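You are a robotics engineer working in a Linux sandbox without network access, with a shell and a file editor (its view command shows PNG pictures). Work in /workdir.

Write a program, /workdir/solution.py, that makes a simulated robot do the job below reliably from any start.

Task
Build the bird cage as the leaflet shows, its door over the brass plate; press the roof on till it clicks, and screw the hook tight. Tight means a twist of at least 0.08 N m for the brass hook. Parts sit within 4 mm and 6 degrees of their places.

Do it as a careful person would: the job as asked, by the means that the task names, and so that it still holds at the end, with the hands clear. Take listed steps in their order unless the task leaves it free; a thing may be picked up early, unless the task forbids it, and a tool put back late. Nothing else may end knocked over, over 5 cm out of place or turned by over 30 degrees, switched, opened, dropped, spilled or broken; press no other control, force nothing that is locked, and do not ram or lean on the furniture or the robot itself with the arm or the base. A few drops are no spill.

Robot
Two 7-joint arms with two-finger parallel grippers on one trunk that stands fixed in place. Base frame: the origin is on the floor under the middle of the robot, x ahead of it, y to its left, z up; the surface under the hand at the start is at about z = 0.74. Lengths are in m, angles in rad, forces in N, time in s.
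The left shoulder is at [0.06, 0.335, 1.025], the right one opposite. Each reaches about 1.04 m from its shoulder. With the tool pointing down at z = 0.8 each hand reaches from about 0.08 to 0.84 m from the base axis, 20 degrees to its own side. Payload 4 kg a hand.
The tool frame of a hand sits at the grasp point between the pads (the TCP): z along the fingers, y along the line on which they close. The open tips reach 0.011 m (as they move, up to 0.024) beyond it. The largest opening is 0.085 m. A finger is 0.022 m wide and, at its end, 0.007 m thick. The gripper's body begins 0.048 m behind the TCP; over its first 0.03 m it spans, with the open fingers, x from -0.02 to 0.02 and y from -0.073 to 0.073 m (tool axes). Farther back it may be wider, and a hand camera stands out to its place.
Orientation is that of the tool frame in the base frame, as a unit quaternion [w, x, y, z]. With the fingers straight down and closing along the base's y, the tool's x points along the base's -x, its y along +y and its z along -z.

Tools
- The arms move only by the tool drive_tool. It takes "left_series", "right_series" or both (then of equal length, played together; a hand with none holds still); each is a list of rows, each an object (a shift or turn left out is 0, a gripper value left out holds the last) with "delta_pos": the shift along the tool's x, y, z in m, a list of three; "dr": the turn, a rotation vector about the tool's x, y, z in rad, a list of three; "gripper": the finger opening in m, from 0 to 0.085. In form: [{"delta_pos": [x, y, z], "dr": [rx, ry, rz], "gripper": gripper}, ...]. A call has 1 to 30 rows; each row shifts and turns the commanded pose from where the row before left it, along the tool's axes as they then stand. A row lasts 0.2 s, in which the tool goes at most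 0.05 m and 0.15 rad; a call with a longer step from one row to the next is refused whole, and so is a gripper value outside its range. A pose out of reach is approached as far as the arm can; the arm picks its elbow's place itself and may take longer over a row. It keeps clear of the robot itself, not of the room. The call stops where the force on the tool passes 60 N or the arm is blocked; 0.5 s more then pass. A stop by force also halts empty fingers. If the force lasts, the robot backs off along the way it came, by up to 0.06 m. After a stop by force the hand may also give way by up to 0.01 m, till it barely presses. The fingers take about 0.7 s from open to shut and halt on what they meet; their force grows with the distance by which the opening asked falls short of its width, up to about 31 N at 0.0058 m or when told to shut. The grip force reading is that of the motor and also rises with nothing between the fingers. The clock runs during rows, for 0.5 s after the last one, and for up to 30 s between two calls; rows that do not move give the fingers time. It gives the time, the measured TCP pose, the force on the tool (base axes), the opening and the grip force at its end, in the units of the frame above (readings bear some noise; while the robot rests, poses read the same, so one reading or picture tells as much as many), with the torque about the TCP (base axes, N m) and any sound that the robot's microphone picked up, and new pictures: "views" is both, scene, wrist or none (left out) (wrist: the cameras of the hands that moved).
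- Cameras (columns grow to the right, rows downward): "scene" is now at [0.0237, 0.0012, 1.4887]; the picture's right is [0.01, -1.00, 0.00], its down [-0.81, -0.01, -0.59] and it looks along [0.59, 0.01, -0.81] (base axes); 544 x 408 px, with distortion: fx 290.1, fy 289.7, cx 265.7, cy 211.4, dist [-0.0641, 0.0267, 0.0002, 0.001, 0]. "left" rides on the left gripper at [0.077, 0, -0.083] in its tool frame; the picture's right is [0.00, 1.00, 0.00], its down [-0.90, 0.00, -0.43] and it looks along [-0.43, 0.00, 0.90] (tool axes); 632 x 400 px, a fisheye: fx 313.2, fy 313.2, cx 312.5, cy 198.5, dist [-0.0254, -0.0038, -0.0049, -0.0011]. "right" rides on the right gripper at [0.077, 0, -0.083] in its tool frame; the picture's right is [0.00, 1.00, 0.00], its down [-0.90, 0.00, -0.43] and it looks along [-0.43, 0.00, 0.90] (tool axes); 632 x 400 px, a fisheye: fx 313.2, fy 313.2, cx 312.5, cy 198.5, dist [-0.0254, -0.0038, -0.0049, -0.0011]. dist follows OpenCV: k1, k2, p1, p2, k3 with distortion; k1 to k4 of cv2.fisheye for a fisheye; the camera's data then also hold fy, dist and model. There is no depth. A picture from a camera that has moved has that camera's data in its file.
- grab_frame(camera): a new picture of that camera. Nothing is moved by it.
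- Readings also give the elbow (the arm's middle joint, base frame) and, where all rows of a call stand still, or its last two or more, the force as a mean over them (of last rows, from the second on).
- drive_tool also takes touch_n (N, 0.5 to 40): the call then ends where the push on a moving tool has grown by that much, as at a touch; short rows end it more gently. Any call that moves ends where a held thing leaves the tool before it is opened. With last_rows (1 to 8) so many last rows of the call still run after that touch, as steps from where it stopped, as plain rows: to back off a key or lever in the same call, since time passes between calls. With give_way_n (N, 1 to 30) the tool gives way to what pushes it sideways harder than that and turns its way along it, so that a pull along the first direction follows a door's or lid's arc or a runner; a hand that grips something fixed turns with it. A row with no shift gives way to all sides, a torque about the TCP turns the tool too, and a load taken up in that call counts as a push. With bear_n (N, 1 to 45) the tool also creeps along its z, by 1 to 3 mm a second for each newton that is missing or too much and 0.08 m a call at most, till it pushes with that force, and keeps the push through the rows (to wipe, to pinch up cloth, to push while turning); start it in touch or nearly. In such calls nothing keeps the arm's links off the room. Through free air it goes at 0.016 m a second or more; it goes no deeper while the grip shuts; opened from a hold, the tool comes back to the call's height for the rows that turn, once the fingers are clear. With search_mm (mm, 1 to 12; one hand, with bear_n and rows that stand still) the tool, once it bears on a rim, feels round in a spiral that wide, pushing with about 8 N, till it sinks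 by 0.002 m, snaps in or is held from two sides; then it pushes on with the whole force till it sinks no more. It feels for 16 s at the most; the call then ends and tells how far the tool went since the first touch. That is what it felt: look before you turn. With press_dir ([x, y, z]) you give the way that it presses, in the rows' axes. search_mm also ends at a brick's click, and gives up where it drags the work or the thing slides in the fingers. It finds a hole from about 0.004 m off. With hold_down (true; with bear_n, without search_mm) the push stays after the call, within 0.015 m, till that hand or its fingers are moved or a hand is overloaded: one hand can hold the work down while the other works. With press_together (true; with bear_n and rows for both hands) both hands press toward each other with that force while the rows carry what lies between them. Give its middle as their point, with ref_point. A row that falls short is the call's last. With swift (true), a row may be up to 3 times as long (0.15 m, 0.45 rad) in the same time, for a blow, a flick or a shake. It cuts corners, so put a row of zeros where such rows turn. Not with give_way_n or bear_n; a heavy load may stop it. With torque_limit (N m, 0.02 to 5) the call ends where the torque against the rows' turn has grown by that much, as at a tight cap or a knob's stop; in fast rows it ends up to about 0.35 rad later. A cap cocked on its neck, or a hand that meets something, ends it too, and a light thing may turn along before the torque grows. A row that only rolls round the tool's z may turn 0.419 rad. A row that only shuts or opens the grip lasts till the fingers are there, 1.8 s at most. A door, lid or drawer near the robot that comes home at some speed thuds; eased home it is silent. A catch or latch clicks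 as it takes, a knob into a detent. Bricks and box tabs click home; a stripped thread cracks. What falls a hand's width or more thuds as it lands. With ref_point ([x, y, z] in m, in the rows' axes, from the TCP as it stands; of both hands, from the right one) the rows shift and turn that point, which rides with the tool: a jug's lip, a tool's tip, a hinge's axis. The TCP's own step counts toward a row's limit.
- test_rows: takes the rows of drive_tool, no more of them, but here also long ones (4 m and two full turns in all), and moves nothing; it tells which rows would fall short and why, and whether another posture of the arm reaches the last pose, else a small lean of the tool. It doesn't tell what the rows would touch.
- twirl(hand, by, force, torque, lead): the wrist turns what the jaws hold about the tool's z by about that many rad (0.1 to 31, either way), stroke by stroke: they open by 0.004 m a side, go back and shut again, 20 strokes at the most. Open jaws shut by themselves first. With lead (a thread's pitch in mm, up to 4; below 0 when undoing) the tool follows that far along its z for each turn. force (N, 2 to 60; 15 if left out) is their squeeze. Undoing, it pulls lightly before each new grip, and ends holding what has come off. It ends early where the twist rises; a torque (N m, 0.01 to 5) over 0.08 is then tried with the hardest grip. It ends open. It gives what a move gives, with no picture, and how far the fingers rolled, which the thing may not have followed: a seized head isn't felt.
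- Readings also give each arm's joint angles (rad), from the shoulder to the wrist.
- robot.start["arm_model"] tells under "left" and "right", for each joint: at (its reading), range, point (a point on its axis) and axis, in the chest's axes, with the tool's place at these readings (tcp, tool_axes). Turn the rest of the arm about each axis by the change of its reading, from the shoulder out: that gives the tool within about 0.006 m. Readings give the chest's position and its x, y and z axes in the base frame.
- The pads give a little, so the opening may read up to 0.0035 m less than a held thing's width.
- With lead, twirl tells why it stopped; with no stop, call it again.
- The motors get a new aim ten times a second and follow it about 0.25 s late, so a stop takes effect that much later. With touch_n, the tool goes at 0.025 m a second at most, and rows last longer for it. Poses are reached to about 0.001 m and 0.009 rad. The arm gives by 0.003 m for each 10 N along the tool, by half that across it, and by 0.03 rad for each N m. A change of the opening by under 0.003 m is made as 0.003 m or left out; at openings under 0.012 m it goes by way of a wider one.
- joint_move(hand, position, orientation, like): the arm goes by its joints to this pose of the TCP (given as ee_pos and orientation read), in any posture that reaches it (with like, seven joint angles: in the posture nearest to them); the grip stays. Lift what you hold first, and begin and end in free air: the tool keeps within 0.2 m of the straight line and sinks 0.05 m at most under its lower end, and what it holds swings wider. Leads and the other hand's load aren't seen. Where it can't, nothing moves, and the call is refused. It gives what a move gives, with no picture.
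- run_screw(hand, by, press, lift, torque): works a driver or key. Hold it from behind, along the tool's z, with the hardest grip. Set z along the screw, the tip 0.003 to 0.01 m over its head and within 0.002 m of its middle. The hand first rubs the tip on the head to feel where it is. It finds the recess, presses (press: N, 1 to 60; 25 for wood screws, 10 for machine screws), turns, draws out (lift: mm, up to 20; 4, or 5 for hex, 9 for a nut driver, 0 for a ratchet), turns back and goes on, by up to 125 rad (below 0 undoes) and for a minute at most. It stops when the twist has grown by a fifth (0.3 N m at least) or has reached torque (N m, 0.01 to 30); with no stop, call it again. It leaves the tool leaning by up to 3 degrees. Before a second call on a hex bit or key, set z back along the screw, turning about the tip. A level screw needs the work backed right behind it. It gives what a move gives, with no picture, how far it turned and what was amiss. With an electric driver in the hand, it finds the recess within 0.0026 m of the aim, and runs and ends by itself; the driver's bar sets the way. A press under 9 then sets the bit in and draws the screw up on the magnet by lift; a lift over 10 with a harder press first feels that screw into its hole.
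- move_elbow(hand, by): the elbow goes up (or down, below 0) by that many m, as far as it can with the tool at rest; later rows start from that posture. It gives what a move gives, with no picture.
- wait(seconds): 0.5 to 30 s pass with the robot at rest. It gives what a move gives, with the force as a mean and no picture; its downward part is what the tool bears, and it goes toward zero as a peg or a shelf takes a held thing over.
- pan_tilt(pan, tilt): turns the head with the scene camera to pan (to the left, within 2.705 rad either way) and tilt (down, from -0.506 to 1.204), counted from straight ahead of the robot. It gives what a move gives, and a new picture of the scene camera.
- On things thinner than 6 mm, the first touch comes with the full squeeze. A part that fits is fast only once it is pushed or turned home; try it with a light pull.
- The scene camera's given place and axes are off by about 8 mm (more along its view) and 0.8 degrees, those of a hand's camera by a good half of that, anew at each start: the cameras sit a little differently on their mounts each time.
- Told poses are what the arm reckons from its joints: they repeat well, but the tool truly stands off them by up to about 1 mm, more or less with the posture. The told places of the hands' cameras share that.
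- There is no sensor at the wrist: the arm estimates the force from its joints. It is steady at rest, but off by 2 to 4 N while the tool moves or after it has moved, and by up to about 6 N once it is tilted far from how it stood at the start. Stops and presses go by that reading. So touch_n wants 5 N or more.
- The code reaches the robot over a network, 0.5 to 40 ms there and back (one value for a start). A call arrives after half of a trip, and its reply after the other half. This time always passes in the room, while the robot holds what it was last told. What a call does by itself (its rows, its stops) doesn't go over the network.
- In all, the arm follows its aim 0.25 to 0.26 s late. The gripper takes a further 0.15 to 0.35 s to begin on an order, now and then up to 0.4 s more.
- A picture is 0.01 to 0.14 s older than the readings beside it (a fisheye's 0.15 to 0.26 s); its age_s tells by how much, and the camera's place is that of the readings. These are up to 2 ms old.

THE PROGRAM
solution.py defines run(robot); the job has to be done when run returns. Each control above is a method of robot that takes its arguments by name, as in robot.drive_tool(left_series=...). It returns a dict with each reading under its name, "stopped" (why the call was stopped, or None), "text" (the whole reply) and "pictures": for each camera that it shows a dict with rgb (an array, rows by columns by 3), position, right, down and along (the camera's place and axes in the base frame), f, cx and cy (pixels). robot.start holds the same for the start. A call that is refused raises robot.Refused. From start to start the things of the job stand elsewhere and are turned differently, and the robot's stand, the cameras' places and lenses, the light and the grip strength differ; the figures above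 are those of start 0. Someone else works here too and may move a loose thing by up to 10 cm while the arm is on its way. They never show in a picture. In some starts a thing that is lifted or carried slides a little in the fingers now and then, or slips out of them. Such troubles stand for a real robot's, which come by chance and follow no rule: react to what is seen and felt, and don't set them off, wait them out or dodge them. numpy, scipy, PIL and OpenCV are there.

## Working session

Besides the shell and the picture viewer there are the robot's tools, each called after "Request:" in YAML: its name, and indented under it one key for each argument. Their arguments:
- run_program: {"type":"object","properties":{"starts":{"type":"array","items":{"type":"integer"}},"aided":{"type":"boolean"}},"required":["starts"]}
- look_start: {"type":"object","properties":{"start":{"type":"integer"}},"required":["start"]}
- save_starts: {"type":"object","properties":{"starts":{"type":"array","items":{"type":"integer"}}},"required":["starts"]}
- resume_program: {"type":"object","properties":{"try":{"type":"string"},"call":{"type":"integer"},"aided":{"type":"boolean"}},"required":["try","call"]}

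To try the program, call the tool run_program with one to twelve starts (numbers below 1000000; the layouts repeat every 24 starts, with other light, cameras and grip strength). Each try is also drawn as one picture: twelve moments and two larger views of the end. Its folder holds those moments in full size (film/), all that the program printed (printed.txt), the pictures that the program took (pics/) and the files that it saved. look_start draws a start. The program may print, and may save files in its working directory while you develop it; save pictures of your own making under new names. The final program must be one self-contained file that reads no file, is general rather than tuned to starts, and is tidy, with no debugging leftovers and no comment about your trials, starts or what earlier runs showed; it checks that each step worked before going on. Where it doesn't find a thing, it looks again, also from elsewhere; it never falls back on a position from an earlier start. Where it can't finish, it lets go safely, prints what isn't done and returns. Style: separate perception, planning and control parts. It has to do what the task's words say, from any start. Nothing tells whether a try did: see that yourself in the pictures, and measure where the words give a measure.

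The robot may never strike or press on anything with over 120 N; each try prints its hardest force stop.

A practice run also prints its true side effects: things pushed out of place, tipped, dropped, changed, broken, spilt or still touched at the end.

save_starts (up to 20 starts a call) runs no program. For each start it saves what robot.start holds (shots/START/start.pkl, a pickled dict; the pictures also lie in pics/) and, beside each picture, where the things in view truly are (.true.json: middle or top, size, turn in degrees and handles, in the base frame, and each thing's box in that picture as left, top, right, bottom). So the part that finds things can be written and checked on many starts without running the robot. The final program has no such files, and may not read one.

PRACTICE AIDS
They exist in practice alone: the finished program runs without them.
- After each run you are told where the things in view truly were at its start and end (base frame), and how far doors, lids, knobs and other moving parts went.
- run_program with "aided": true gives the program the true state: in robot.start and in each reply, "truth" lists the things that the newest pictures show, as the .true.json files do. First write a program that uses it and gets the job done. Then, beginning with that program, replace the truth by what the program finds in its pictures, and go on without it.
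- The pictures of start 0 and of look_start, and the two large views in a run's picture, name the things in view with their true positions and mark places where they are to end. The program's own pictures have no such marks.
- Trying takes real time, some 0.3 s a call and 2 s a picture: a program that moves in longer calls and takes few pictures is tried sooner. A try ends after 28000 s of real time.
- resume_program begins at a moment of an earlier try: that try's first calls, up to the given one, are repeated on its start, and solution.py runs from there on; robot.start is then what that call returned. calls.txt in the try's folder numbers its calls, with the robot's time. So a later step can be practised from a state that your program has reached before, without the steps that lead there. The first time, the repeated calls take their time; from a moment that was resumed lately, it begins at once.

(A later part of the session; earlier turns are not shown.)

```bash
cd /workdir && cat src/75_handling.py src/80_job.py
```

```text
# ======================================================================================
# Control: one part's way into the cage
# ======================================================================================

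FLAT_SLIP = spread(3, 0.8, 3, 0.8, 2.5, 0.8)
ROUND_SLIP = spread(3, 0.8, 3, 1.2, 3, 1.2)

# seat: gives the part's goal; entry: how far above it the part first meets what receives it;
# receivers: the parts that it goes into, with their play; slip: its play in the fingers (tool axes);
# view: from where the other hand watches;
# standoff: how far beside its seat, along the seat's y, it comes down to its entry.
Step = namedtuple("Step", "part grips seat entry receivers slip view standoff", defaults=[0.0])


def in_place(pose, place):
    distance, degrees = gap(pose, place)
    return distance < 4 * MM and degrees < 6


class Handling:
    """Takes one part to its seat with one hand, while the other one watches."""
    FASTENS = False
    SEATED = 4 * MM     # a part that stops higher than this over its seat has not gone in
    OFFSETS = [upright(x * MM, y * MM, 0, yaw) for x, y, yaw in (
        (0, 0, 0), (0, 0, 0), (0, 0.6, 0), (0, -0.6, 0), (1.2, 0, 0), (-1.2, 0, 0),
        (0, 1.2, 0), (0, -1.2, 0), (0, 0, 0.4), (0, 0, -0.4), (0, 1.8, 0), (0, -1.8, 0))]

    def __init__(self, crew, step):
        self.crew, self.scene, self.step, self.part = crew, crew.scene, step, step.part
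        near = crew.arm_for(step.part)
        far = crew.other(near)
        wide, narrow = (Route(step.part, step.seat(), step.grips._replace(opening=opening), self.scene.things)
                        for opening in (step.grips.opening, step.grips.release))
        for self.route, self.arm, giver in ((wide, near, None), (wide, far, None), (narrow, near, None),
                                            (wide, far, near), (wide, near, far)):
            self.plan = self.route.relayed(giver.side, self.arm.side) if giver else self.route.direct(self.arm.side)
            if self.plan:
                break
        else:
            raise Trouble(f"there is no way to take the {step.part.name} to its place")
        self.helper = crew.other(self.arm)
        self.lookout = []   # the helper's arc of views
        self.height = self.route.height
        self.anchors = {thing: inverse(self.scene.frame.pose) @ thing.pose for thing in step.receivers}

    def goal(self, above=0.0, beside=0.0):
        return raised(self.step.seat() @ shift(y=beside) @ self.plan.goal_turn, above)

    @property
    def over_goal(self):
        return at_height(self.goal(beside=self.step.standoff), self.height)

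    @property
    def above_seat(self):
        return self.part.pose[2, 3] - self.goal()[2, 3]

    def run(self):
        scene, part, plan = self.scene, self.part, self.plan
        if plan.relay:
            lifter, grips, grip, joints = self.helper, RELAY_GRIPS[part.shape], plan.relay.grip, plan.relay.joints
        else:
            lifter, grips, grip, joints = self.arm, self.route.grips, plan.start_turn @ plan.grip, plan.joints
        self.crew.grasp(lifter, part, grips, grip, joints)
        holder, origin = scene.company(part)[0], part.pose
        trail = way_out(lifter.side, part.shape, origin, grip, self.height)
        scene.take_out(part)
        try:
            if plan.relay:
                lifter.carry(part)
                self.lift(lifter, trail)
                self.take_over()
            else:
                self.take_hold()
                self.lift(lifter, trail)
            self.carry_over()
            self.insert()
        except Trouble:
            if self.put_back(lifter, trail, grips):
                scene.put_in(part, holder)
                part.pose = origin
            else:
                scene.lose(part)
            raise
        scene.put_in(part, scene.frame)
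        self.finish()

    def take_hold(self):
        """Notes that the working hand holds the part. A part that looks the same when turned counts as turned."""
        self.part.pose = self.part.pose @ self.plan.start_turn
        self.arm.carry(self.part)

    def lift(self, arm, trail):
        low, free, high = trail
        if arm.follow(line_path(low, free, 0.01) + line_path(free, high, 0.025)):
            raise Trouble(f"the {self.part.name} could not be lifted")

    def take_over(self):
        """The other hand lifts the part and holds it out, and the working hand takes it."""
        arm, giver, part, plan, grips = self.arm, self.helper, self.part, self.plan, self.step.grips
        grip = plan.start_turn @ plan.grip
        giver.move(plan.relay.meeting @ plan.relay.grip, 0.03, 6)
        arm.travel(part.pose @ grip @ shift(z=-STAND_BY), plan.joints)
        arm.grip(grips.opening)
        for back in (0.08, BACK_OFF):
            arm.move(part.pose @ grip @ shift(z=-back), 0.02)
            if not self.scene.sight(part, giver.pose, ROUND_SLIP, [giver.look(), arm.look()], [giver.hand, arm.hand]):
                raise Trouble(f"the {part.name} is not seen in the hand")
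            giver.carry(part)
        self.crew.close_on(arm, part, grips, grip)
        self.take_hold()
        self.crew.let_go(giver, RELAY_GRIPS[part.shape].opening, 2 * BACK_OFF)
        self.crew.park(giver)
        arm.move(lay_by(arm.side, self.over_goal @ plan.grip), 0.03, 6)

    def watch(self, hover, passing=()):
        """Brings the other hand's camera up to the seat, clear of the working arm and its load at these poses."""
        stops = [*passing, hover]
        elbows = posture(self.arm.side, stops).elbow
        if elbows is None:
            elbows = [self.arm.reading("elbow")] * len(stops)
        bodies = [body(self.arm.side, pose, elbow) for pose, elbow in zip(stops, elbows)]
        loads = [Thing("load", self.part.shape, pose @ self.arm.hold) for pose in stops if self.arm.load]
        target = self.goal(self.step.entry + 0.02)[:3, 3]
        self.lookout = self.crew.take_view(self.helper, target, self.step.view, loads, bodies)

    def carry_over(self):
        arm, grip = self.arm, self.plan.grip
        self.glance()
        way = line_path(arm.aim, self.over_goal @ grip, 0.03, 6, self.plan.long_way)
        self.watch(self.goal(self.step.entry) @ grip, way[len(way) // 2::3] + [way[-1], self.goal() @ grip])
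        if arm.bring(self.over_goal, 0.03, 6, self.plan.long_way):
            raise Trouble(f"the {self.part.name} could not be carried to the cage")
        self.align(lambda: self.over_goal, 3 * MM)
        self.check_hold(6)
        if arm.sink(self.goal(self.step.entry + 0.016)[2, 3], 0.005, 9):
            raise Trouble(f"the {self.part.name} met something on its way down")

    def glance(self):
        """Finds how the part sits in the fingers, if the hand's own camera can make it out."""
        arm = self.arm
        self.scene.sight(self.part, arm.pose, self.step.slip, [arm.look()], [arm.hand])
        arm.carry(self.part)

    def sight(self):
        """Finds how the part sits in the fingers and how it stands to the cage."""
        pictures, hands = [self.arm.look()] + self.helper.look_along(self.lookout), [self.arm.hand]
        if not self.scene.refit_cage(pictures, hands):
            raise Trouble("the cage is not where it was")
        for thing, place in self.anchors.items():
            thing.pose = self.scene.frame.pose @ place
        if not self.scene.sight(self.part, self.arm.pose, self.step.slip, pictures, hands, self.step.receivers):
            raise Trouble(f"the {self.part.name} is not seen in the hand")
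        self.arm.carry(self.part)

    def check_hold(self, allowance):
        """Makes sure that the way to the seat has not become much harder by a slide in the fingers."""
        planned, actual = (self.route.end_cost(self.arm.side, grip, self.plan.goal_turn)
                           for grip in (self.plan.grip, inverse(self.arm.hold)))
        if actual > planned + allowance:
            raise Trouble(f"the {self.part.name} has shifted too far in the fingers")

    def align(self, place, tolerance):
        """Looks and moves the part to place(), till none of its corners has had far to go."""
        corners = np.array([self.part.shape.low, self.part.shape.high])
        for _ in range(3):
            self.sight()
            misses = np.linalg.norm(apply(self.part.pose, corners) - apply(place(), corners), axis=1)
            self.arm.bring(place(), 0.003, 1.0, touch_n=9)
            if misses.max() < tolerance:
                return

    def insert(self):
        hover = self.step.entry + 0.005
        for attempt, offset in enumerate(self.OFFSETS):
            self.align(lambda: self.goal(hover) @ offset, 3 * MM)
            if attempt:
                self.check_hold(TOO_HARD)
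            if self.lower(self.goal()[2, 3], self.step.entry):
                return
            self.arm.move(raised(self.arm.aim, max(hover - self.above_seat, 3 * MM)), 0.005)
        raise Trouble(f"the {self.part.name} does not go in")

    def enter(self, z):
        """Lowers the part gently into its opening. Returns whether it went in without a touch."""
        return not self.arm.sink(z, 0.0015, 6)

    def lower(self, floor, entry):
        """Lowers the part through an opening that is entry above floor. Returns whether it came down."""
        if self.enter(floor + max(entry - 0.008, -0.002)):
            if self.part.pose[2, 3] < floor + 0.01 or not self.arm.sink(floor + 0.005, 0.005, 10):
                self.arm.sink(floor - 0.003, 0.0015, 6)
        return self.part.pose[2, 3] < floor + self.SEATED

    def put_back(self, arm, trail, grips):
        """Takes the part back along the trail on which it was lifted. Returns whether it was let go there."""
        low, free, high = (pose @ inverse((self.plan.relay or self.plan).grip) for pose in trail)
        with contextlib.suppress(Trouble):
            if arm.load:
                if np.linalg.norm((arm.pose - trail[0])[:2, 3]) > 0.01:
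                    arm.move(raised(arm.aim, max(high[2, 3] - self.part.pose[2, 3], 0)), 0.01)
                    arm.bring(high, 0.03, 6, self.plan.long_way and gap(self.part.pose, high)[1] > 60)
                for aside in (0, 0.8, -0.8, 1.6, -1.6, 2.4, -2.4, 0):
                    arm.bring(free @ shift(y=aside * MM), 0.025)
                    arm.sink(low[2, 3] - UNSEAT, 0.0015, 6)
                    if self.part.pose[2, 3] < low[2, 3] + 5 * MM:
                        break
                self.crew.let_go(arm, grips.release)
                return True
        return False

    def finish(self):
        self.crew.let_go(self.arm, self.step.grips.release)
        self.check(self.goal)

    def check(self, place):
        """Looks whether the part, which has been let go, stands at place()."""
        scene, part = self.scene, self.part
        pictures, hands = [self.arm.look()] + self.helper.look_along(self.lookout[:1]), [self.arm.hand]

        def is_there():
            seen = scene.sight(part, part.pose, spread(2, 2, 2, 1.5, 1.5, 1.5), pictures, hands, {})
            return seen and in_place(part.pose, place())

        if is_there() or (scene.refit_cage(pictures, hands) and is_there()):
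            return
        if self.FASTENS:
            raise Setback(f"the {part.name} is not seen in its place")
        scene.lose(part)
        raise Trouble(f"the {part.name} is not seen in its place")


class PegHandling(Handling):
    """Also feels for the opening when a round part lands on its rim."""
    PRESS = 4

    def enter(self, z):
        if not super().enter(z) and self.above_seat > 1.2 * MM:
            self.arm.feel(self.PRESS, 3)
        return True


class RoofHandling(Handling):
    """Also presses the roof on till it clicks."""
    FASTENS = True
    SEATED = 6 * MM
    HARDEST_PRESS = 48

    def finish(self):
        arm, clicks = self.arm, self.crew.rig.clicks
        touch, idle = arm.aim, arm.push
        for _ in range(16):
            stopped = arm.move(raised(arm.aim, -1.5 * MM))
            if stopped or self.crew.rig.clicks > clicks or arm.push - idle > self.HARDEST_PRESS:
                break
        arm.move(at_height(arm.aim, min(touch[2, 3], arm.pose[2, 3])), 0.003)
        if self.crew.rig.clicks == clicks:
            self.crew.let_go(arm, self.step.grips.release)
            self.scene.take_out(self.part)
            raise Trouble("the roof did not click")
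        super().finish()


class HookHandling(PegHandling):
    """Also screws the hook down from the top of the thread, which is its seat."""
    FASTENS = True
    SEATED = 2.7 * MM
    PRESS = 8
    TORQUE = 0.18

    def finish(self):
        arm = self.arm
        arm.grip(self.step.grips.opening)
        arm.move(levelled(self.part.pose) @ self.plan.grip, 0.002, 1.0)
        self.crew.park(self.helper)
        for _ in range(10):
            turned, stopped = arm.twirl(15, self.TORQUE, THREAD_PITCH / MM)
            tight, empty = stopped and turned < 1, arm.opening < self.step.grips.width
            if tight or empty:
                break
        # The loose cage may have slid under the hand, so the hook is expected where the fingers turned it.
        home = shift(*(arm.pose - self.goal())[:2, 3]) @ self.goal(-THREAD)
        self.crew.let_go(arm, Arm.WIDE)
        if empty:
            self.scene.lose(self.part)
            raise Trouble("the hook came off its stud")
        self.watch(arm.aim)
        self.part.shape, self.part.pose = COLLAR, home
        self.check(lambda: home)
        if not tight:
            raise Setback("the hook did not come tight")


# ======================================================================================
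# Control: the job
# ======================================================================================

IN_GROOVES = spread(0.7, 0.4, 0.3, 0.15, 0.1, 0.15)


def leaflet(scene):
    """The steps in the leaflet's order."""
    frame = scene.frame

    def grille_step(part, facing):
        view = View(-12, 28, 0.26, -50) if facing % 180 else View(-75, 35, 0.26, 50)
        return Step(part, GRILLE_GRIPS, lambda: grille_seat(frame.pose, facing), POST_TOP - SILL, {}, FLAT_SLIP, view)

    def cup_step(part, ring):
        return Step(part, CUP_GRIPS, lambda: scene.back.pose @ shift(ring[0] * MM, ring[1] * MM, 0.072),
                    0.011, {scene.back: IN_GROOVES}, ROUND_SLIP, View(-45, 50, 0.24), 0.006)

    return [
        Step(scene.pan, PAN_GRIPS, lambda: frame.pose @ shift(z=RECESS), SILL - RECESS, {},
             spread(3, 1, 3, 2, 2, 0.5), View(-45, 55, 0.32)),
        grille_step(scene.sides[0], 90), grille_step(scene.sides[1], -90), grille_step(scene.back, 180),
        *map(cup_step, scene.cups, RINGS),
        Step(scene.perch, PERCH_GRIPS, lambda: frame.pose @ turn("z", 90) @ shift(z=SILL + 0.076), 0.014,
             {side: IN_GROOVES for side in scene.sides}, spread(3, 0.8, 2, 0.2, 2.5, 0.5), View(-15, 40, 0.26)),
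        grille_step(scene.front, 0),
        Step(scene.door, DOOR_GRIPS, lambda: scene.front.pose @ shift(0, -0.006, 0.016) @ turn("x", 1), 0.055,
             {scene.front: IN_GROOVES}, ROUND_SLIP, View(-60, 35, 0.2), -0.012),
        Step(scene.roof, ROOF_GRIPS, lambda: frame.pose @ shift(z=POST_TOP), PIN_TOP - POST_TOP, {},
             spread(3, 1, 3, 1.5, 2.5, 2), View(-45, 35, 0.3)),
        Step(scene.hook, HOOK_GRIPS, lambda: scene.roof.pose @ shift(z=HUB_TOP + THREAD), STUD_TOP - HUB_TOP - THREAD,
             {scene.roof: spread(0.7, 0.7, 0.5, 0.2, 0.2, 0.3)}, spread(3, 0.8, 2, 1.5, 2.5, 4), View(-40, 15, 0.19)),
    ]


class Job:
    """Works through the leaflet, looking round and trying again when a step goes wrong."""
    TRIES = 6

    def __init__(self, robot):
        self.crew = Crew(robot)
        self.scene = self.crew.scene
        self.steps = leaflet(self.scene)    # those still to do
        self.rack_home = None

    def run(self):
        crew, scene = self.crew, self.scene
        crew.clear_hands()
        self.persist(crew.survey)
        while self.steps:
            step = self.steps[0]
            self.persist(lambda: self.install(step), step.part)
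            self.steps.pop(0)
            print(f"The {step.part.name} is in place.")
            if step.part is scene.back:
                self.persist(self.return_rack, scene.rack)
        crew.park()

    def persist(self, action, subject=None):
        for attempt in range(self.TRIES):
            try:
                if attempt and subject:
                    self.crew.find_again(subject)
                return action()
            except Trouble as trouble:
                print(f"Trouble: {trouble}.")
                if isinstance(trouble, Setback) or self.crew.loaded:
                    raise
        raise Setback("too many tries")

    def install(self, step):
        scene, part = self.scene, step.part
        kind = {CUP: PegHandling, ROOF: RoofHandling, HOOK: HookHandling}.get(part.shape, Handling)
        if not kind.FASTENS and any(in_place(part.pose, step.seat() @ turn("z", yaw)) for yaw in step.grips.turns):
            scene.put_in(part, scene.frame)
            return
        if part is not scene.front and part in scene.holders[scene.rack]:
            self.fetch_rack(step)
        if part is scene.hook and tilt_of(part.pose) > 45:
            PegHandling(self.crew, step._replace(grips=LYING_HOOK_GRIPS)).run()
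            scene.take_out(part)      # it now stands on its stud, to be taken anew from above
        kind(self.crew, step).run()

    def fetch_rack(self, step):
        """Moves the rack if this grille is out of easy reach; if it can, so that the next ones are in reach too."""
        scene, side = self.scene, self.crew.arm_for(self.scene.rack).side
        plan = Route(step.part, step.seat(), step.grips, scene.things).direct(side)
        if plan is None or plan.cost > 18:
            seats = [(later.part, later.seat()) for later in self.steps
                     if later.part in scene.holders[scene.rack] and later.part is not scene.front]
            others = scene.scenery(scene.company(scene.rack) + [scene.table])
            for count in range(len(seats), 0, -1):
                if self.drag_rack(reach_price(side, scene.rack, dict(seats[:count]), others)):
                    break

    def return_rack(self):
        if self.rack_home is None:
            return
        for _ in range(3):
            distance, degrees = gap(self.scene.rack.pose, self.rack_home)
            if (distance < 0.02 and degrees < 12) or not self.drag_rack(home_price(self.rack_home)):
                break
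        distance, degrees = gap(self.scene.rack.pose, self.rack_home)
        if distance > 0.045 or degrees > 27:
            print("Not done: the grille rack is not back where it stood.")

    def drag_rack(self, price):
        """Draws the rack by its front grille to the place that price likes best. Returns whether there is one."""
        crew, scene = self.crew, self.scene
        rack, front, arm = scene.rack, scene.front, crew.arm_for(scene.rack)
        riders = scene.company(rack)
        stops = plan_drag(arm.side, rack, front, scene.scenery(riders + [scene.table]), price)
        if stops is None:
            return False
        grip, joints = plan_handle_grip(arm.side, stops, inverse(rack.pose) @ levelled(front.pose))
        crew.grasp(arm, front, GRILLE_GRIPS, grip, joints)
        if self.rack_home is None:
            self.rack_home = rack.pose
        group = Group(riders, rack.pose)
        hold = inverse(rack.pose) @ arm.aim
        arm.follow([pose @ hold for pose in path_through([rack.pose] + stops[1:], 0.008, 2.5)])
        group.pose = at_height(levelled(arm.pose @ inverse(hold)), TABLE_Z)
        group.commit()
        crew.let_go(arm, GRILLE_GRIPS.release)
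        crew.rise(arm)
        crew.locate(arm, rack, ROUGH)
        return True

    def give_up(self):
        """Sets down what is still held, takes the hands away and tells what is left."""
        print("Not done: " + (", ".join(step.part.name for step in self.steps) or "parking the hands") + ".")
        for arm in self.crew.arms.values():
            with contextlib.suppress(Trouble):
                if arm.load:
                    arm.sink(TABLE_Z, 0.005, 6)
                    self.crew.let_go(arm, min(arm.opening + 0.01, Arm.WIDE))
            with contextlib.suppress(Trouble):
                self.crew.park(arm)
        if self.scene.front in self.scene.holders[self.scene.rack] and not self.crew.loaded:
            with contextlib.suppress(Trouble):
                self.return_rack()
                self.crew.park()


def run(robot):
    job = Job(robot)
    try:
        job.run()
    except Trouble:
        job.give_up()
    else:
        print("The cage is built, the roof has clicked and the hook is tight.")
```

```bash
cd /workdir && cat src/70_crew.py src/60_arm.py; cat dev/rp2.py
```

```text
# ======================================================================================
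# Control: both arms at the table
# ======================================================================================

# Rounds of places (x, y on the hand's own side, camera's elevation and distance) from which the table is searched.
OVERVIEWS = [[(0.52, 0.28, 85, 0.40), (0.70, 0.25, 78, 0.44)],
             [(0.52, 0.13, 85, 0.42), (0.58, 0.38, 88, 0.42)],
             [(0.46, 0.22, 90, 0.38), (0.64, 0.16, 75, 0.42)]]
# Azimuth, elevation and roll of the views of the frame on which the left camera is calibrated.
FRAME_VIEWS = [(-10, 55, 180), (-75, 55, 135), (-35, 65, 0)]
# How a hand looks at the place where something fell.
SEARCH_VIEWS = [View(0, 85, 0.33), View(-60, 55, 0.3), View(0, 45, 0.3), View(60, 55, 0.3)]


class Crew:
    """The two arms and what they have seen."""

    def __init__(self, robot):
        self.rig = Rig(robot)
        self.arms = {side: Arm(self.rig, side) for side in SIGN}
        self.scene = Scene()

    @property
    def loaded(self):
        return any(arm.load for arm in self.arms.values())

    def other(self, arm):
        return self.arms["left" if arm.side == "right" else "right"]

    def arm_for(self, thing):
        return self.arms["left" if thing.pose[1, 3] > self.scene.frame.pose[1, 3] else "right"]

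    def clear_hands(self):
        """Lifts both hands and brings in one that stands over or beyond the railing."""
        for arm in self.arms.values():
            if abs(arm.aim[1, 3]) > 0.45:
                arm.move(at_height(shift(x=0.25 - arm.aim[0, 3]) @ arm.aim, 1.2))
                if arm.aim[2, 3] < 1.17 or arm.move(shift(y=0.36 * SIGN[arm.side] - arm.aim[1, 3]) @ arm.aim):
                    raise Trouble(f"the {arm.side} hand cannot pass over the railing")
            elif arm.aim[2, 3] < 1.08:
                arm.move(at_height(arm.aim, 1.08))

    def rise(self, arm):
        """Takes an empty hand out of a tight spot and above all that stands on the table."""
        if arm.way_back is not None:
            arm.move(arm.way_back, 0.015)
            arm.way_back = None
        top = max(thing.shape.bounds(thing.pose)[1][2] for thing in self.scene.scenery())
        height = np.clip(top + 0.09, TRAVEL_Z, TRAVEL_Z + 0.09)
        if arm.aim[2, 3] < TRAVEL_Z - 5 * MM:
            arm.move(lofted(arm.side, arm.aim))
        if arm.aim[2, 3] < height - 0.02:
            arm.move(drawn_in(arm.side, at_height(arm.aim, height)))

    def park(self, *arms):
        for arm in arms or sorted(self.arms.values(), key=lambda arm: arm.way_back is None):
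            rest = shift(0.33, 0.38 * SIGN[arm.side], 1.14) @ turn("x", 180)
            if gap(arm.aim, rest)[0] > 0.01:
                self.rise(arm)
                arm.travel(rest)

    def take_view(self, arm, target, wish, loads=(), bodies=()):
        """Brings a hand's camera to look at target, clear of the loads and bodies that the other arm will have.

        Returns the arc that it can look from; it may be empty.
        """
        self.rise(arm)
        views = plan_views(arm.side, target, wish, [*self.scene.things, *loads], [self.other(arm).body, *bodies])
        for way, arc, joints in itertools.islice(views, 8):
            try:
                arm.travel(way[0], joints)
            except Trouble:
                continue
            arm.way_back = way[1]
            arm.follow(path_through(way + arc[:1]), opening=Arm.WIDE)
            return arc
        return []

    def tour(self, views):
        """Takes pictures with each hand in turn; views gives the poses for a side's sign."""
        pictures = []
        self.park()
        for arm in self.arms.values():
            arm.grip(Arm.WIDE)
            for view in views(SIGN[arm.side]):
                arm.travel(lofted(arm.side, view))
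                pictures.append(arm.look())
            self.park(arm)
        return pictures

    def overviews(self):
        """Yields pictures of the table, each time with more of them."""
        pictures = []
        for spots in OVERVIEWS:
            pictures += self.tour(lambda sign: [viewpoint((x, sign * y, TABLE_Z + 0.02), 0, elevation, distance)
                                                for x, y, elevation, distance in spots])
            yield pictures

    def survey(self):
        """Finds the frame, calibrates the hand cameras on it and finds all else."""
        scene = self.scene
        for pictures in self.overviews():
            scene.calibrate_on_pads(pictures)
            if not scene.find(scene.frame, pictures):
                continue
            middle = scene.frame.pose[:3, 3] + (0, 0, 0.08)
            views = self.tour(lambda sign: [viewpoint(middle, sign * azimuth, elevation, 0.36, sign * roll)
                                            for azimuth, elevation, roll in FRAME_VIEWS])
            scene.face_plate(pictures + views)
            if not scene.calibrate_on_frame(views):
                raise Trouble("the cameras could not be calibrated on the frame")
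            if scene.take_stock(pictures):
                self.look_around()
            return
        raise Trouble("the cage frame is not found")

    def look_around(self):
        """Finds everything anew, looking from more places till all is seen."""
        for pictures in self.overviews():
            missing = self.scene.take_stock(pictures)
            if not missing:
                return
        raise Trouble("not found: " + ", ".join(thing.name for thing in missing))

    def find_again(self, thing):
        """Finds everything anew after some trouble with a thing, which may have been moved or have fallen."""
        scene = self.scene
        for attempt, pictures in enumerate(self.overviews()):
            if thing in scene.fallen:
                scene.lose(thing)
            missing = scene.take_stock(pictures)
            if scene.frame in missing:
                continue
            if thing not in missing:
                return
            if attempt and thing not in scene.holders:
                scene.lose(thing)
            if thing in scene.fallen and self.find_fallen(thing, pictures):
                return
        raise Setback(f"the {thing.name} is not found")

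    def find_fallen(self, part, overviews):
        """Looks closely at where a part fell, and then at where it seems to lie. Returns whether it was found."""
        spot = np.r_[self.scene.fallen[part][:2, 3], TABLE_Z + 0.04]
        for _ in range(2):
            sure = self.scene.find_fallen(part, overviews + self.look_about(spot))
            looked_at, spot = spot, apply(part.pose, part.shape.middle)
            if np.linalg.norm(spot - looked_at) < 0.12:
                break
        return sure

    def look_about(self, spot):
        """Pictures of a spot from all sides that the hands can reach."""
        pictures = []
        self.park()
        for arm in self.arms.values():
            for wish in SEARCH_VIEWS:
                if spot[1] * SIGN[arm.side] > -0.27 and self.take_view(arm, spot, wish):
                    pictures.append(arm.look())
            self.park(arm)
        return pictures

    def locate(self, arm, thing, play):
        if not self.scene.relocate(thing, [arm.look()], play):
            raise Trouble(f"the {thing.name} is not where it was")

    def grasp(self, arm, part, grips, grip, joints):
        """Closes the fingers on a part, looking at it twice on the way."""
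        def tool():
            return trued(part.pose) @ grip

        self.park(self.other(arm))
        self.rise(arm)
        arm.travel(lofted(arm.side, tool()), joints)
        arm.grip(grips.opening)
        self.locate(arm, part, ROUGH)
        arm.move(raised(tool() @ shift(z=-BACK_OFF), 0.01))
        self.locate(arm, part, FINE)
        part.pose = trued(part.pose)
        self.close_on(arm, part, grips, grip)

    @staticmethod
    def close_on(arm, part, grips, grip):
        tool = part.pose @ grip
        arm.way_back = tool @ shift(z=-BACK_OFF)
        if arm.move(arm.way_back) or (arm.move(tool, 0.005, touch_n=9) and gap(arm.pose, tool)[0] > 3 * MM):
            raise Trouble(f"the hand met something on its way to the {part.name}")
        if abs(arm.grip(0) - grips.width) > min(2.5 * MM, grips.width / 2):
            arm.grip(grips.opening)
            raise Trouble(f"the fingers did not close on the {part.name}")
        arm.way_back = None

    @staticmethod
    def let_go(arm, opening, back=BACK_OFF):
        arm.grip(opening)
        arm.move(arm.aim @ shift(z=-back), 0.01)


# ======================================================================================
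# Control: the arms
# ======================================================================================

class Trouble(Exception):
    """Something did not go as planned."""


class Setback(Trouble):
    """A trouble that another try would not mend."""


class Rig:
    """The robot, its newest readings and a count of the clicks heard."""

    def __init__(self, robot):
        self.robot = robot
        self.readings = dict(robot.start)
        self.clicks = 0

    def call(self, control, tries=1, **arguments):
        """More than one try helps where the robot has to search for a way."""
        try:
            reply = getattr(self.robot, control)(**arguments)
        except self.robot.Refused as refusal:
            if tries > 1:
                return self.call(control, tries - 1, **arguments)
            raise Trouble(f"the robot refused {control}: {refusal}") from refusal
        self.readings.update(reply)
        self.clicks += bool(re.search(r"heard:.*(snap|click)", reply["text"]))
        return reply


class Arm:
    """One arm and its load, whose pose it keeps up to date."""
    WIDE = 0.085

    def __init__(self, rig, side):
        self.rig, self.side = rig, side
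        self.camera = Camera(side)
        self.aim = self.pose        # the pose last commanded
        self.lag = np.eye(4)        # from the pose reached to the pose commanded, on average
        self.way_back = None        # the pose through which it leaves a tight spot
        self.load = None
        self.hold = None            # the load's pose in the tool frame
        self.load_width = None

    def reading(self, name):
        return np.array(self.rig.readings[f"{self.side}_{name}"])

    @property
    def pose(self):
        pose = shift(*self.reading("ee_pos"))
        pose[:3, :3] = Rotation.from_quat(np.roll(self.reading("orientation"), -1)).as_matrix()
        return pose

    @property
    def opening(self):
        return float(self.reading("gripper_width"))

    @property
    def push(self):
        """The force with which the tool bears down."""
        return self.reading("contact_force")[2]

    @property
    def hand(self):
        return Thing("hand", hand_shape(round(self.opening, 3)), self.pose)

    @property
    def body(self):
        return body(self.side, self.pose, self.reading("elbow"))

    def carry(self, load):
        """Notes that the fingers hold this thing, as it is now thought to stand."""
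        self.load, self.hold, self.load_width = load, inverse(self.pose) @ load.pose, self.opening

    def command(self, control, **arguments):
        reply = self.rig.call(control, **arguments)
        if "out of reach" in reply["text"]:
            reply["stopped"] = reply["stopped"] or "out of reach"
        if reply["stopped"]:
            self.aim = self.pose
        if self.load:
            self.load.pose = self.pose @ self.hold
            if "left the tool" in reply["text"] or self.opening < self.load_width / 2:
                self.note_slip()
        return reply

    def note_slip(self):
        """The fingers may have closed on the load again, at worst on its very top. Then it still counts as held."""
        load, self.load = self.load, None
        self.command("wait", seconds=0.5)
        if self.opening > 1.5 * MM:
            tips = apply(self.pose, (0, 0, fingertip(self.opening)))
            load.pose = raised(load.pose, tips[2] - load.shape.bounds(load.pose)[1][2])
            self.carry(load)
        raise Trouble(f"the {load.name} slipped {'in' if self.load else 'out of'} the fingers")

    def play(self, rows, **options):
        return self.command("drive_tool", **{f"{self.side}_series": rows}, **options)["stopped"]

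    def follow(self, path, opening=None, **options):
        """Drives through the poses, one to a row. Returns why it stopped, or None."""
        for first in range(0, len(path), 30):
            rows = []
            for pose in path[first:first + 30]:
                step = untwist(inverse(self.aim) @ pose)
                step = np.r_[step[:3].round(4), step[3:].round(3)]      # as finely as the robot takes them
                self.aim = self.aim @ twist(step)
                rows.append({"delta_pos": step[:3].tolist(), "dr": step[3:].tolist()})
            if opening is not None:
                rows[0]["gripper"] = float(opening)
            stopped = self.play(rows, **options)
            if stopped:
                return stopped
        return None

    def move(self, goal, step=0.04, angle=7.0, **options):
        return self.follow(line_path(self.aim, goal, step, angle), **options)

    def bring(self, place, step, angle=7.0, long_way=False, **options):
        """Moves the load to this place. Returns why it stopped, or None.

        Each move misses its aim a little by chance, so only the average miss is made up for.
        The arm ignores changes of under a millimetre, so the way ends in a short stroke from above.
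        """
        self.lag = blend(self.lag, inverse(self.pose) @ self.aim, 0.2)
        goal = place @ inverse(self.hold) @ self.lag
        way = line_path(self.aim, raised(goal, 3 * MM), step, angle, long_way)
        return self.follow(way + line_path(way[-1], goal, 0.0016), **options)

    def sink(self, z, step, force):
        """Lowers the load to this height. Returns whether it touched something first."""
        top = self.aim
        touched = bool(self.move(raised(top, z - self.load.pose[2, 3]), step, touch_n=force))
        if touched:
            self.aim = at_height(top, self.pose[2, 3])
        return touched

    def feel(self, force, width):
        """Bears down and feels round for the load to sink in, then eases off."""
        down = (-UP @ self.aim[:3, :3]).tolist()
        self.play([{}] * 5, bear_n=force, search_mm=width, press_dir=down)
        self.play([{}] * 4, bear_n=1, press_dir=down)
        self.aim = self.pose

    def travel(self, goal, joints=None):
        """Goes by the joints, so that it arrives in a chosen posture."""
        joints = posture(self.side, goal).joints if joints is None else joints
        if joints is None:
            raise Trouble(f"the {self.side} arm cannot reach its next pose")
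        quaternion = np.roll(Rotation.from_matrix(goal[:3, :3]).as_quat(), 1)
        stopped = self.command("joint_move", tries=3, hand=self.side, position=goal[:3, 3].tolist(),
                               orientation=quaternion.tolist(), like=joints.tolist())["stopped"]
        self.aim, self.lag = self.pose if stopped else goal, np.eye(4)
        if gap(self.pose, goal)[0] > 10 * MM:
            raise Trouble(f"the {self.side} arm was stopped on its way: {stopped}")

    def grip(self, opening):
        self.load = None
        self.play([{"gripper": float(opening)}])
        return self.opening

    def twirl(self, by, torque, lead):
        """Screws on what is between the jaws. Returns how far it turned, and whether the torque was reached."""
        reply = self.command("twirl", hand=self.side, by=by, force=15, torque=torque, lead=lead)
        self.aim = self.pose
        return abs(float(reply["fingers rolled"])), "rose to the torque" in (reply["stopped"] or "")

    def look(self):
        self.command("wait", seconds=0.5)
        reply = self.rig.call("grab_frame", camera=self.side)
        return Picture(reply["pictures"][self.side], self.camera, self.opening)

    def look_along(self, arc):
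        """Takes a picture at each end of an arc of poses, and comes back to its first one."""
        pictures = [self.look() for _ in arc[:1]]
        if len(arc) > 1:
            self.follow(path_through(arc))
            pictures.append(self.look())
            self.follow(path_through(arc[::-1]))
        return pictures


from replay import *
exec(open('/tmp/pert.py').read()); sys.modules['replay'].SIGHT=SIGHT
for st in sys.argv[2].split(','):
    run=f'{sys.argv[1]}s{st}'
    for c in sightings(run):
        if 'grille' in c['part']:
            c['seq']=c['seq'][:3]; out=[]
            for off in (0,-10,16,-22,30):
                os.environ['OFF']=str(off); r=replay(run,c,False); out.append(r[:,0]+off)
            out=np.array(out); print(run,'%-18s'%c['part'],' | '.join(' '.join('%5.1f'%v for v in o-out[0]) for o in out[1:]),flush=True)
```

```bash
cd /workdir && cat dev/replay.py; cat /tmp/pert.py; cat dev/debug.py
```

```text
"""replay.py RUN STARTS PART-REGEX: replays the in-hand sightings"""
from lib import *
import re
def sightings(run):
    """lists of (part, against, [picture names]) for each Handling.run"""
    out=[];cur=None;pics=[]
    for l in open(rundir(run)+'/log.txt'):
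        m=re.match(r'== (\w+) ([a-z ]+?) (left|right) cost',l)
        if m: cur=dict(part=m[2],side=m[3],seq=[],call=None); out.append(cur); pics=[]
        m=re.match(r'\s+#(\d+) (p\d+) (\w+) (\w+) ',l)
        if m and cur:
            cur['call']=cur['call'] or int(m[1])
            if m[4] in('carry_over','insert'): pics.append(m[2])
            if m[4]=='check': cur.setdefault('check',[]).append(m[2])
        if cur and l.strip().startswith('HOLD'): cur['seq'].append((pics,l.strip())); pics=[]
        if cur and l.strip().startswith(('LOWERED','CHECK')): cur['seq'].append((None,l.strip()))
    return [c for c in out if c['seq']]
def replay(run,c,verbose=True):
    s,cams=state_scene(run,c['call']); by={t.name:t for t in s.things}; part=by[c['part']]; s.take_out(part)
    step=[x for x in leaflet(s) if x.part is part][0]; hold=None; res=[]; memo={}
    for names,line in c['seq']:
        if names is None:
            if verbose: print('      ',line)
            continue
        Ps=[pic(f'{run}/{n}',cams) for n in names]; d=load(path(Ps[0].name))
        for t in s.things: t.pose=d['things'][t.name]
        tool=toolpose(Ps[0].name,c['side'])
        if hold is None: hold=hold0=inverse(tool)@part.pose; anchors={t:inverse(s.frame.pose)@t.pose for t in step.receivers}
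        part.pose=tool@hold; hand=[Thing('hand',hand_shape(round(d['state'][c['side']+'_gripper_width'],3)),tool)]
        against=len(Ps)>1; n0=len(FITS)
        if against: s.refit_cage(Ps,hand)
        for t,p in anchors.items(): t.pose=s.frame.pose@p
        ok=SIGHT(s,step,part,tool,Ps,hand,against,memo)
        hold=inverse(tool)@part.pose; sup=[f for f in FITS[n0:] if isinstance(f.targets[0],Group)]
        foot=apply(inverse(hold0)@hold,(0,0,part.shape.low[2]))-(0,0,part.shape.low[2])
        six=mmdeg(inverse(hold0)@hold); res.append(np.r_[foot/MM,six[3:]])
        if verbose: print('  ',names[0],ok,'foot',(foot/MM).round(1),'rot',six[3:].round(1),' '.join('/'.join('%.2f'%f.support(f.targets[0],P) for P in Ps) for f in sup))
        del FITS[:]
    return np.array(res)
def SIGHT(s,step,part,tool,Ps,hand,against,memo):
    return s.sight(part,tool,step.slip,Ps,hand,step.receivers if against else None)
if __name__=='__main__':
    if len(sys.argv)>4: exec(open(sys.argv[4]).read())
    for st in sys.argv[2].split(','):
        run=f'{sys.argv[1]}s{st}'
        for c in sightings(run):
            if re.search(sys.argv[3],c['part']): print(run,c['part'],c['side']); replay(run,c)
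def SIGHT(s,step,part,tool,Ps,hand,against,memo):
    if not memo: memo[1]=1; part.pose=part.pose@shift(x=float(os.environ['OFF'])*MM)
    if len(memo)>2: return True
    if against: memo[len(memo)+1]=1
    return s.sight(part,tool,step.slip,Ps,hand,step.receivers if against else None)


# ---------------------------------------------------------------- development only
import pickle, time, sys, traceback
np.set_printoptions(suppress=True, precision=2, linewidth=200)
_log = open('log.txt', 'w')
def log(*a): print(*a, file=_log, flush=True)
def mmdeg(T): return untwist(T) / spread(1, 1, 1, 1, 1, 1)
def xyzyaw(T): return 'None' if T is None else '(%.4f %.4f %.4f y%.2f t%.2f)' % (*T[:3, 3], yaw_of(T), tilt_of(T))
_KN = {'time', 'chest position', 'chest axes', 'head pan, tilt', 'truth'}
DEV = {'calls': 0, 'pics': 0, 'truth': {}, 'tag': '', 'things': None}
_call = Rig.call
def _dev_call(self, control, tries=1, **a):
    DEV['calls'] += 1
    try: r = _call(self, control, **a)
    except Trouble as e: log('   REFUSED', e, {k: np.round(v, 3) for k, v in a.items() if k in ('position', 'orientation', 'like')}); r = e
    if isinstance(r, Trouble):
        if tries > 1: return _dev_call(self, control, tries - 1, **a)
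        raise r
    extra = [l for l in r['text'].split('\n') if l.split(':')[0] not in _KN and not l.startswith(('left_', 'right_', 'picture')) and 'joints allow' not in l]
    if control == 'grab_frame':
        cam = a['camera']; d = dict(r['pictures'][cam]); d['cam'] = cam; d['truth'] = r.get('truth'); d['tag'] = DEV['tag']
        d['state'] = {k: v for k, v in self.readings.items() if k not in ('pictures', 'arm_model', 'truth')}
        if DEV['things']: d['things'] = {t.name: t.pose for t in DEV['things']}
        name = 'p%03d' % DEV['pics']; DEV['pics'] += 1; DEV['last'] = d
        pickle.dump(d, open(name + '.pkl', 'wb')); log('  #%d' % DEV['calls'], name, cam, DEV['tag'])
    elif control != 'wait':
        for h in ('left', 'right'):
            if a.get('hand') == h or h + '_series' in a:
                opts = {k: v for k, v in a.items() if k not in ('hand', 'position', 'orientation', 'like') and 'series' not in k}
                log('  #%d' % DEV['calls'], h[0], control[:5], len(a.get(h + '_series', [])), opts or '', r[h + '_ee_pos'], 'F', r[h + '_contact_force'], r[h + '_torque'], 'w', r[h + '_gripper_width'],
                    'q', np.array(r[h + '_joint angles']), 'ey %.2f' % r[h + '_elbow'][1], 't', r['time'])
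    if extra and control != 'grab_frame': log('      >>', ' | '.join(extra)[:400])
    return r
Rig.call = _dev_call
def snap(arm, tag):
    DEV['tag'] = tag; p = arm.look(); DEV['tag'] = ''; return p
def _wrap(cls, name, before=None, after=None):
    f = getattr(cls, name)
    def g(self, *a, **k):
        if before: before(self, *a, **k)
        t = time.process_time(); r = f(self, *a, **k)
        if after: after(self, r, time.process_time() - t, *a, **k)
        return r
    setattr(cls, name, g)
def _fit_done(fit, r, t, *a, **k):
    if DEV.get('quiet'): return
    out = []
    for item, six in zip(fit.free, (fit.state * fit.scale).reshape(-1, 6)):
        if not isinstance(item, Picture): out.append('%s %s' % (item.name, np.round(six / spread(1, 1, 1, 1, 1, 1), 1)))
    sup = ' '.join('%s:' % th.name + '/'.join('%.2f' % fit.support(th, p) for p in fit.pictures) for th in fit.targets)
    log('     FIT', sup, '|', ' '.join(out), 'n', sum(len(t.points) for t in fit.traces))
    ims = []
    for P in fit.pictures:
        im = P.data['rgb']; im = np.clip(im * min(2.0, 110 / np.median(im)), 0, 255).astype(np.uint8); im = cv2.resize(im, None, fx=2, fy=2, interpolation=cv2.INTER_CUBIC)
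        for tr, f in zip(fit.traces, fit.found):
            if tr.picture is P:
                for p, ok in zip((P.project(apply(tr.thing.pose, tr.points))[0] + .5) * 2 - .5, f): cv2.circle(im, (int(p[0] * 16), int(p[1] * 16)), 16, (0, 255, 0) if ok else (255, 0, 0), -1, cv2.LINE_AA, 4)
        ims.append(im[::-1, ::-1] if P.data['down'][2] > 0 else im)
    DEV['fits'] = DEV.get('fits', 0) + 1
    if len({i.shape for i in ims}) == 1: cv2.imwrite('f%03d_p%03d.jpg' % (DEV['fits'], DEV['pics'] - 1), np.vstack(ims)[:, :, ::-1])
_wrap(Fit, 'refine', after=_fit_done)
for _n in ('run', 'lift', 'take_over', 'carry_over', 'insert', 'put_back', 'check'):
    _wrap(Handling, _n, before=lambda self, *a, _n=_n, **k: (log('==', _n, self.part.name, '%s cost %.1f %s' % (self.arm.side, self.plan.cost, 'RELAY' if self.plan.relay else '') if _n == 'run' else ''), DEV.update(tag=_n + ' ' + self.part.name)))
_wrap(Job, 'install', before=lambda self, step: dump(self))
_wrap(Job, 'drag_rack', before=lambda self, *a: (log('== drag', xyzyaw(self.scene.rack.pose)), DEV.update(tag='drag')), after=lambda self, r, t, *a: log('     DRAGGED', r, xyzyaw(self.scene.rack.pose)))
_wrap(Crew, 'look_around', before=lambda self, *a: (log('== look_around'), DEV.update(tag='around')))
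_wrap(Crew, 'find_again', before=lambda self, *a: (dump(DEV['job']), log('== find_again'), DEV.update(tag='again')))
_wrap(Crew, 'look_about', before=lambda self, *a: (log('== look_about', *a), DEV.update(tag='about')))
_wrap(Scene, 'find_fallen', before=lambda *a: DEV.update(quiet=True), after=lambda self, r, t, thing, pics: (DEV.update(quiet=False), log('     FALLEN', thing.name, r, apply(thing.pose, thing.shape.middle).round(3).tolist(), xyzyaw(thing.pose), self.company(thing)[0].name, '%.1fs' % t)))
_wrap(Scene, 'find', before=lambda *a: DEV.update(quiet=True), after=lambda self, r, t, thing, pics: (DEV.update(quiet=False), log('     FIND', thing.name, len(r), xyzyaw(thing.pose), '%.1fs' % t)))
_wrap(Arm, 'bring', before=lambda self, place, step, *a, **k: log('     BRING', np.round(mmdeg(inverse(place) @ self.load.pose), 2)) if step < 0.01 else 0)
for _n in ('sight', 'glance'): _wrap(Handling, _n, after=lambda self, r, t, *a, **k: log('     HOLD', np.round(mmdeg(self.arm.hold @ self.plan.grip), 1), '%.1fs' % t))
_wrap(Route, 'end_cost', after=lambda self, r, t, *a: log('     ENDCOST %.1f' % r) if DEV['tag'].startswith('carry_over') else 0)
_wrap(Handling, 'lower', after=lambda self, r, t, *a, **k: log('     LOWERED', r, np.round(mmdeg(inverse(self.goal()) @ self.part.pose), 2)))
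_wrap(Handling, 'check', after=lambda self, r, t, place: log('     CHECK', self.part.name, np.round(mmdeg(inverse(place()) @ self.part.pose), 2), xyzyaw(self.part.pose)))
_wrap(Job, '__init__', after=lambda self, r, t, robot: DEV.update(things=self.scene.things, job=self))
def _trouble(self, *a): Exception.__init__(self, *a); log('TROUBLE', *a, '#%d' % DEV['calls'])
Trouble.__init__ = _trouble
def dump(job):
    s = job.scene
    st = {'poses': {t.name: t.pose for t in s.things}, 'holders': {h.name: [p.name for p in ps] for h, ps in s.holders.items()}, 'cams': {k: a.camera.pose for k, a in job.crew.arms.items()},
          'grey': {k: a.camera.grey for k, a in job.crew.arms.items()}, 'back': {k: a.way_back for k, a in job.crew.arms.items()}, 'fallen': {t.name: p for t, p in s.fallen.items()}, 'rack_home': job.rack_home, 'left': len(job.steps)}
    pickle.dump(st, open('state_%03d.pkl' % DEV['calls'], 'wb'))
def restore(job, st):
    s = job.scene; by = {t.name: t for t in s.things}; A = lambda p: None if p is None else np.array(p)
    for n, p in st['poses'].items(): by[n].pose = A(p)
    s.holders = {by[h]: [by[p] for p in ps] for h, ps in st['holders'].items()}
    for k, p in st['cams'].items(): job.crew.arms[k].camera.pose = A(p); job.crew.arms[k].way_back = A(st['back'][k]); job.crew.arms[k].camera.grey = np.array(st['grey'][k], np.float32)
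    s.fallen = {by[n]: A(p) for n, p in st.get('fallen', {}).items()}
    job.rack_home = A(st['rack_home']); job.steps = job.steps[len(job.steps) - st['left']:]
```

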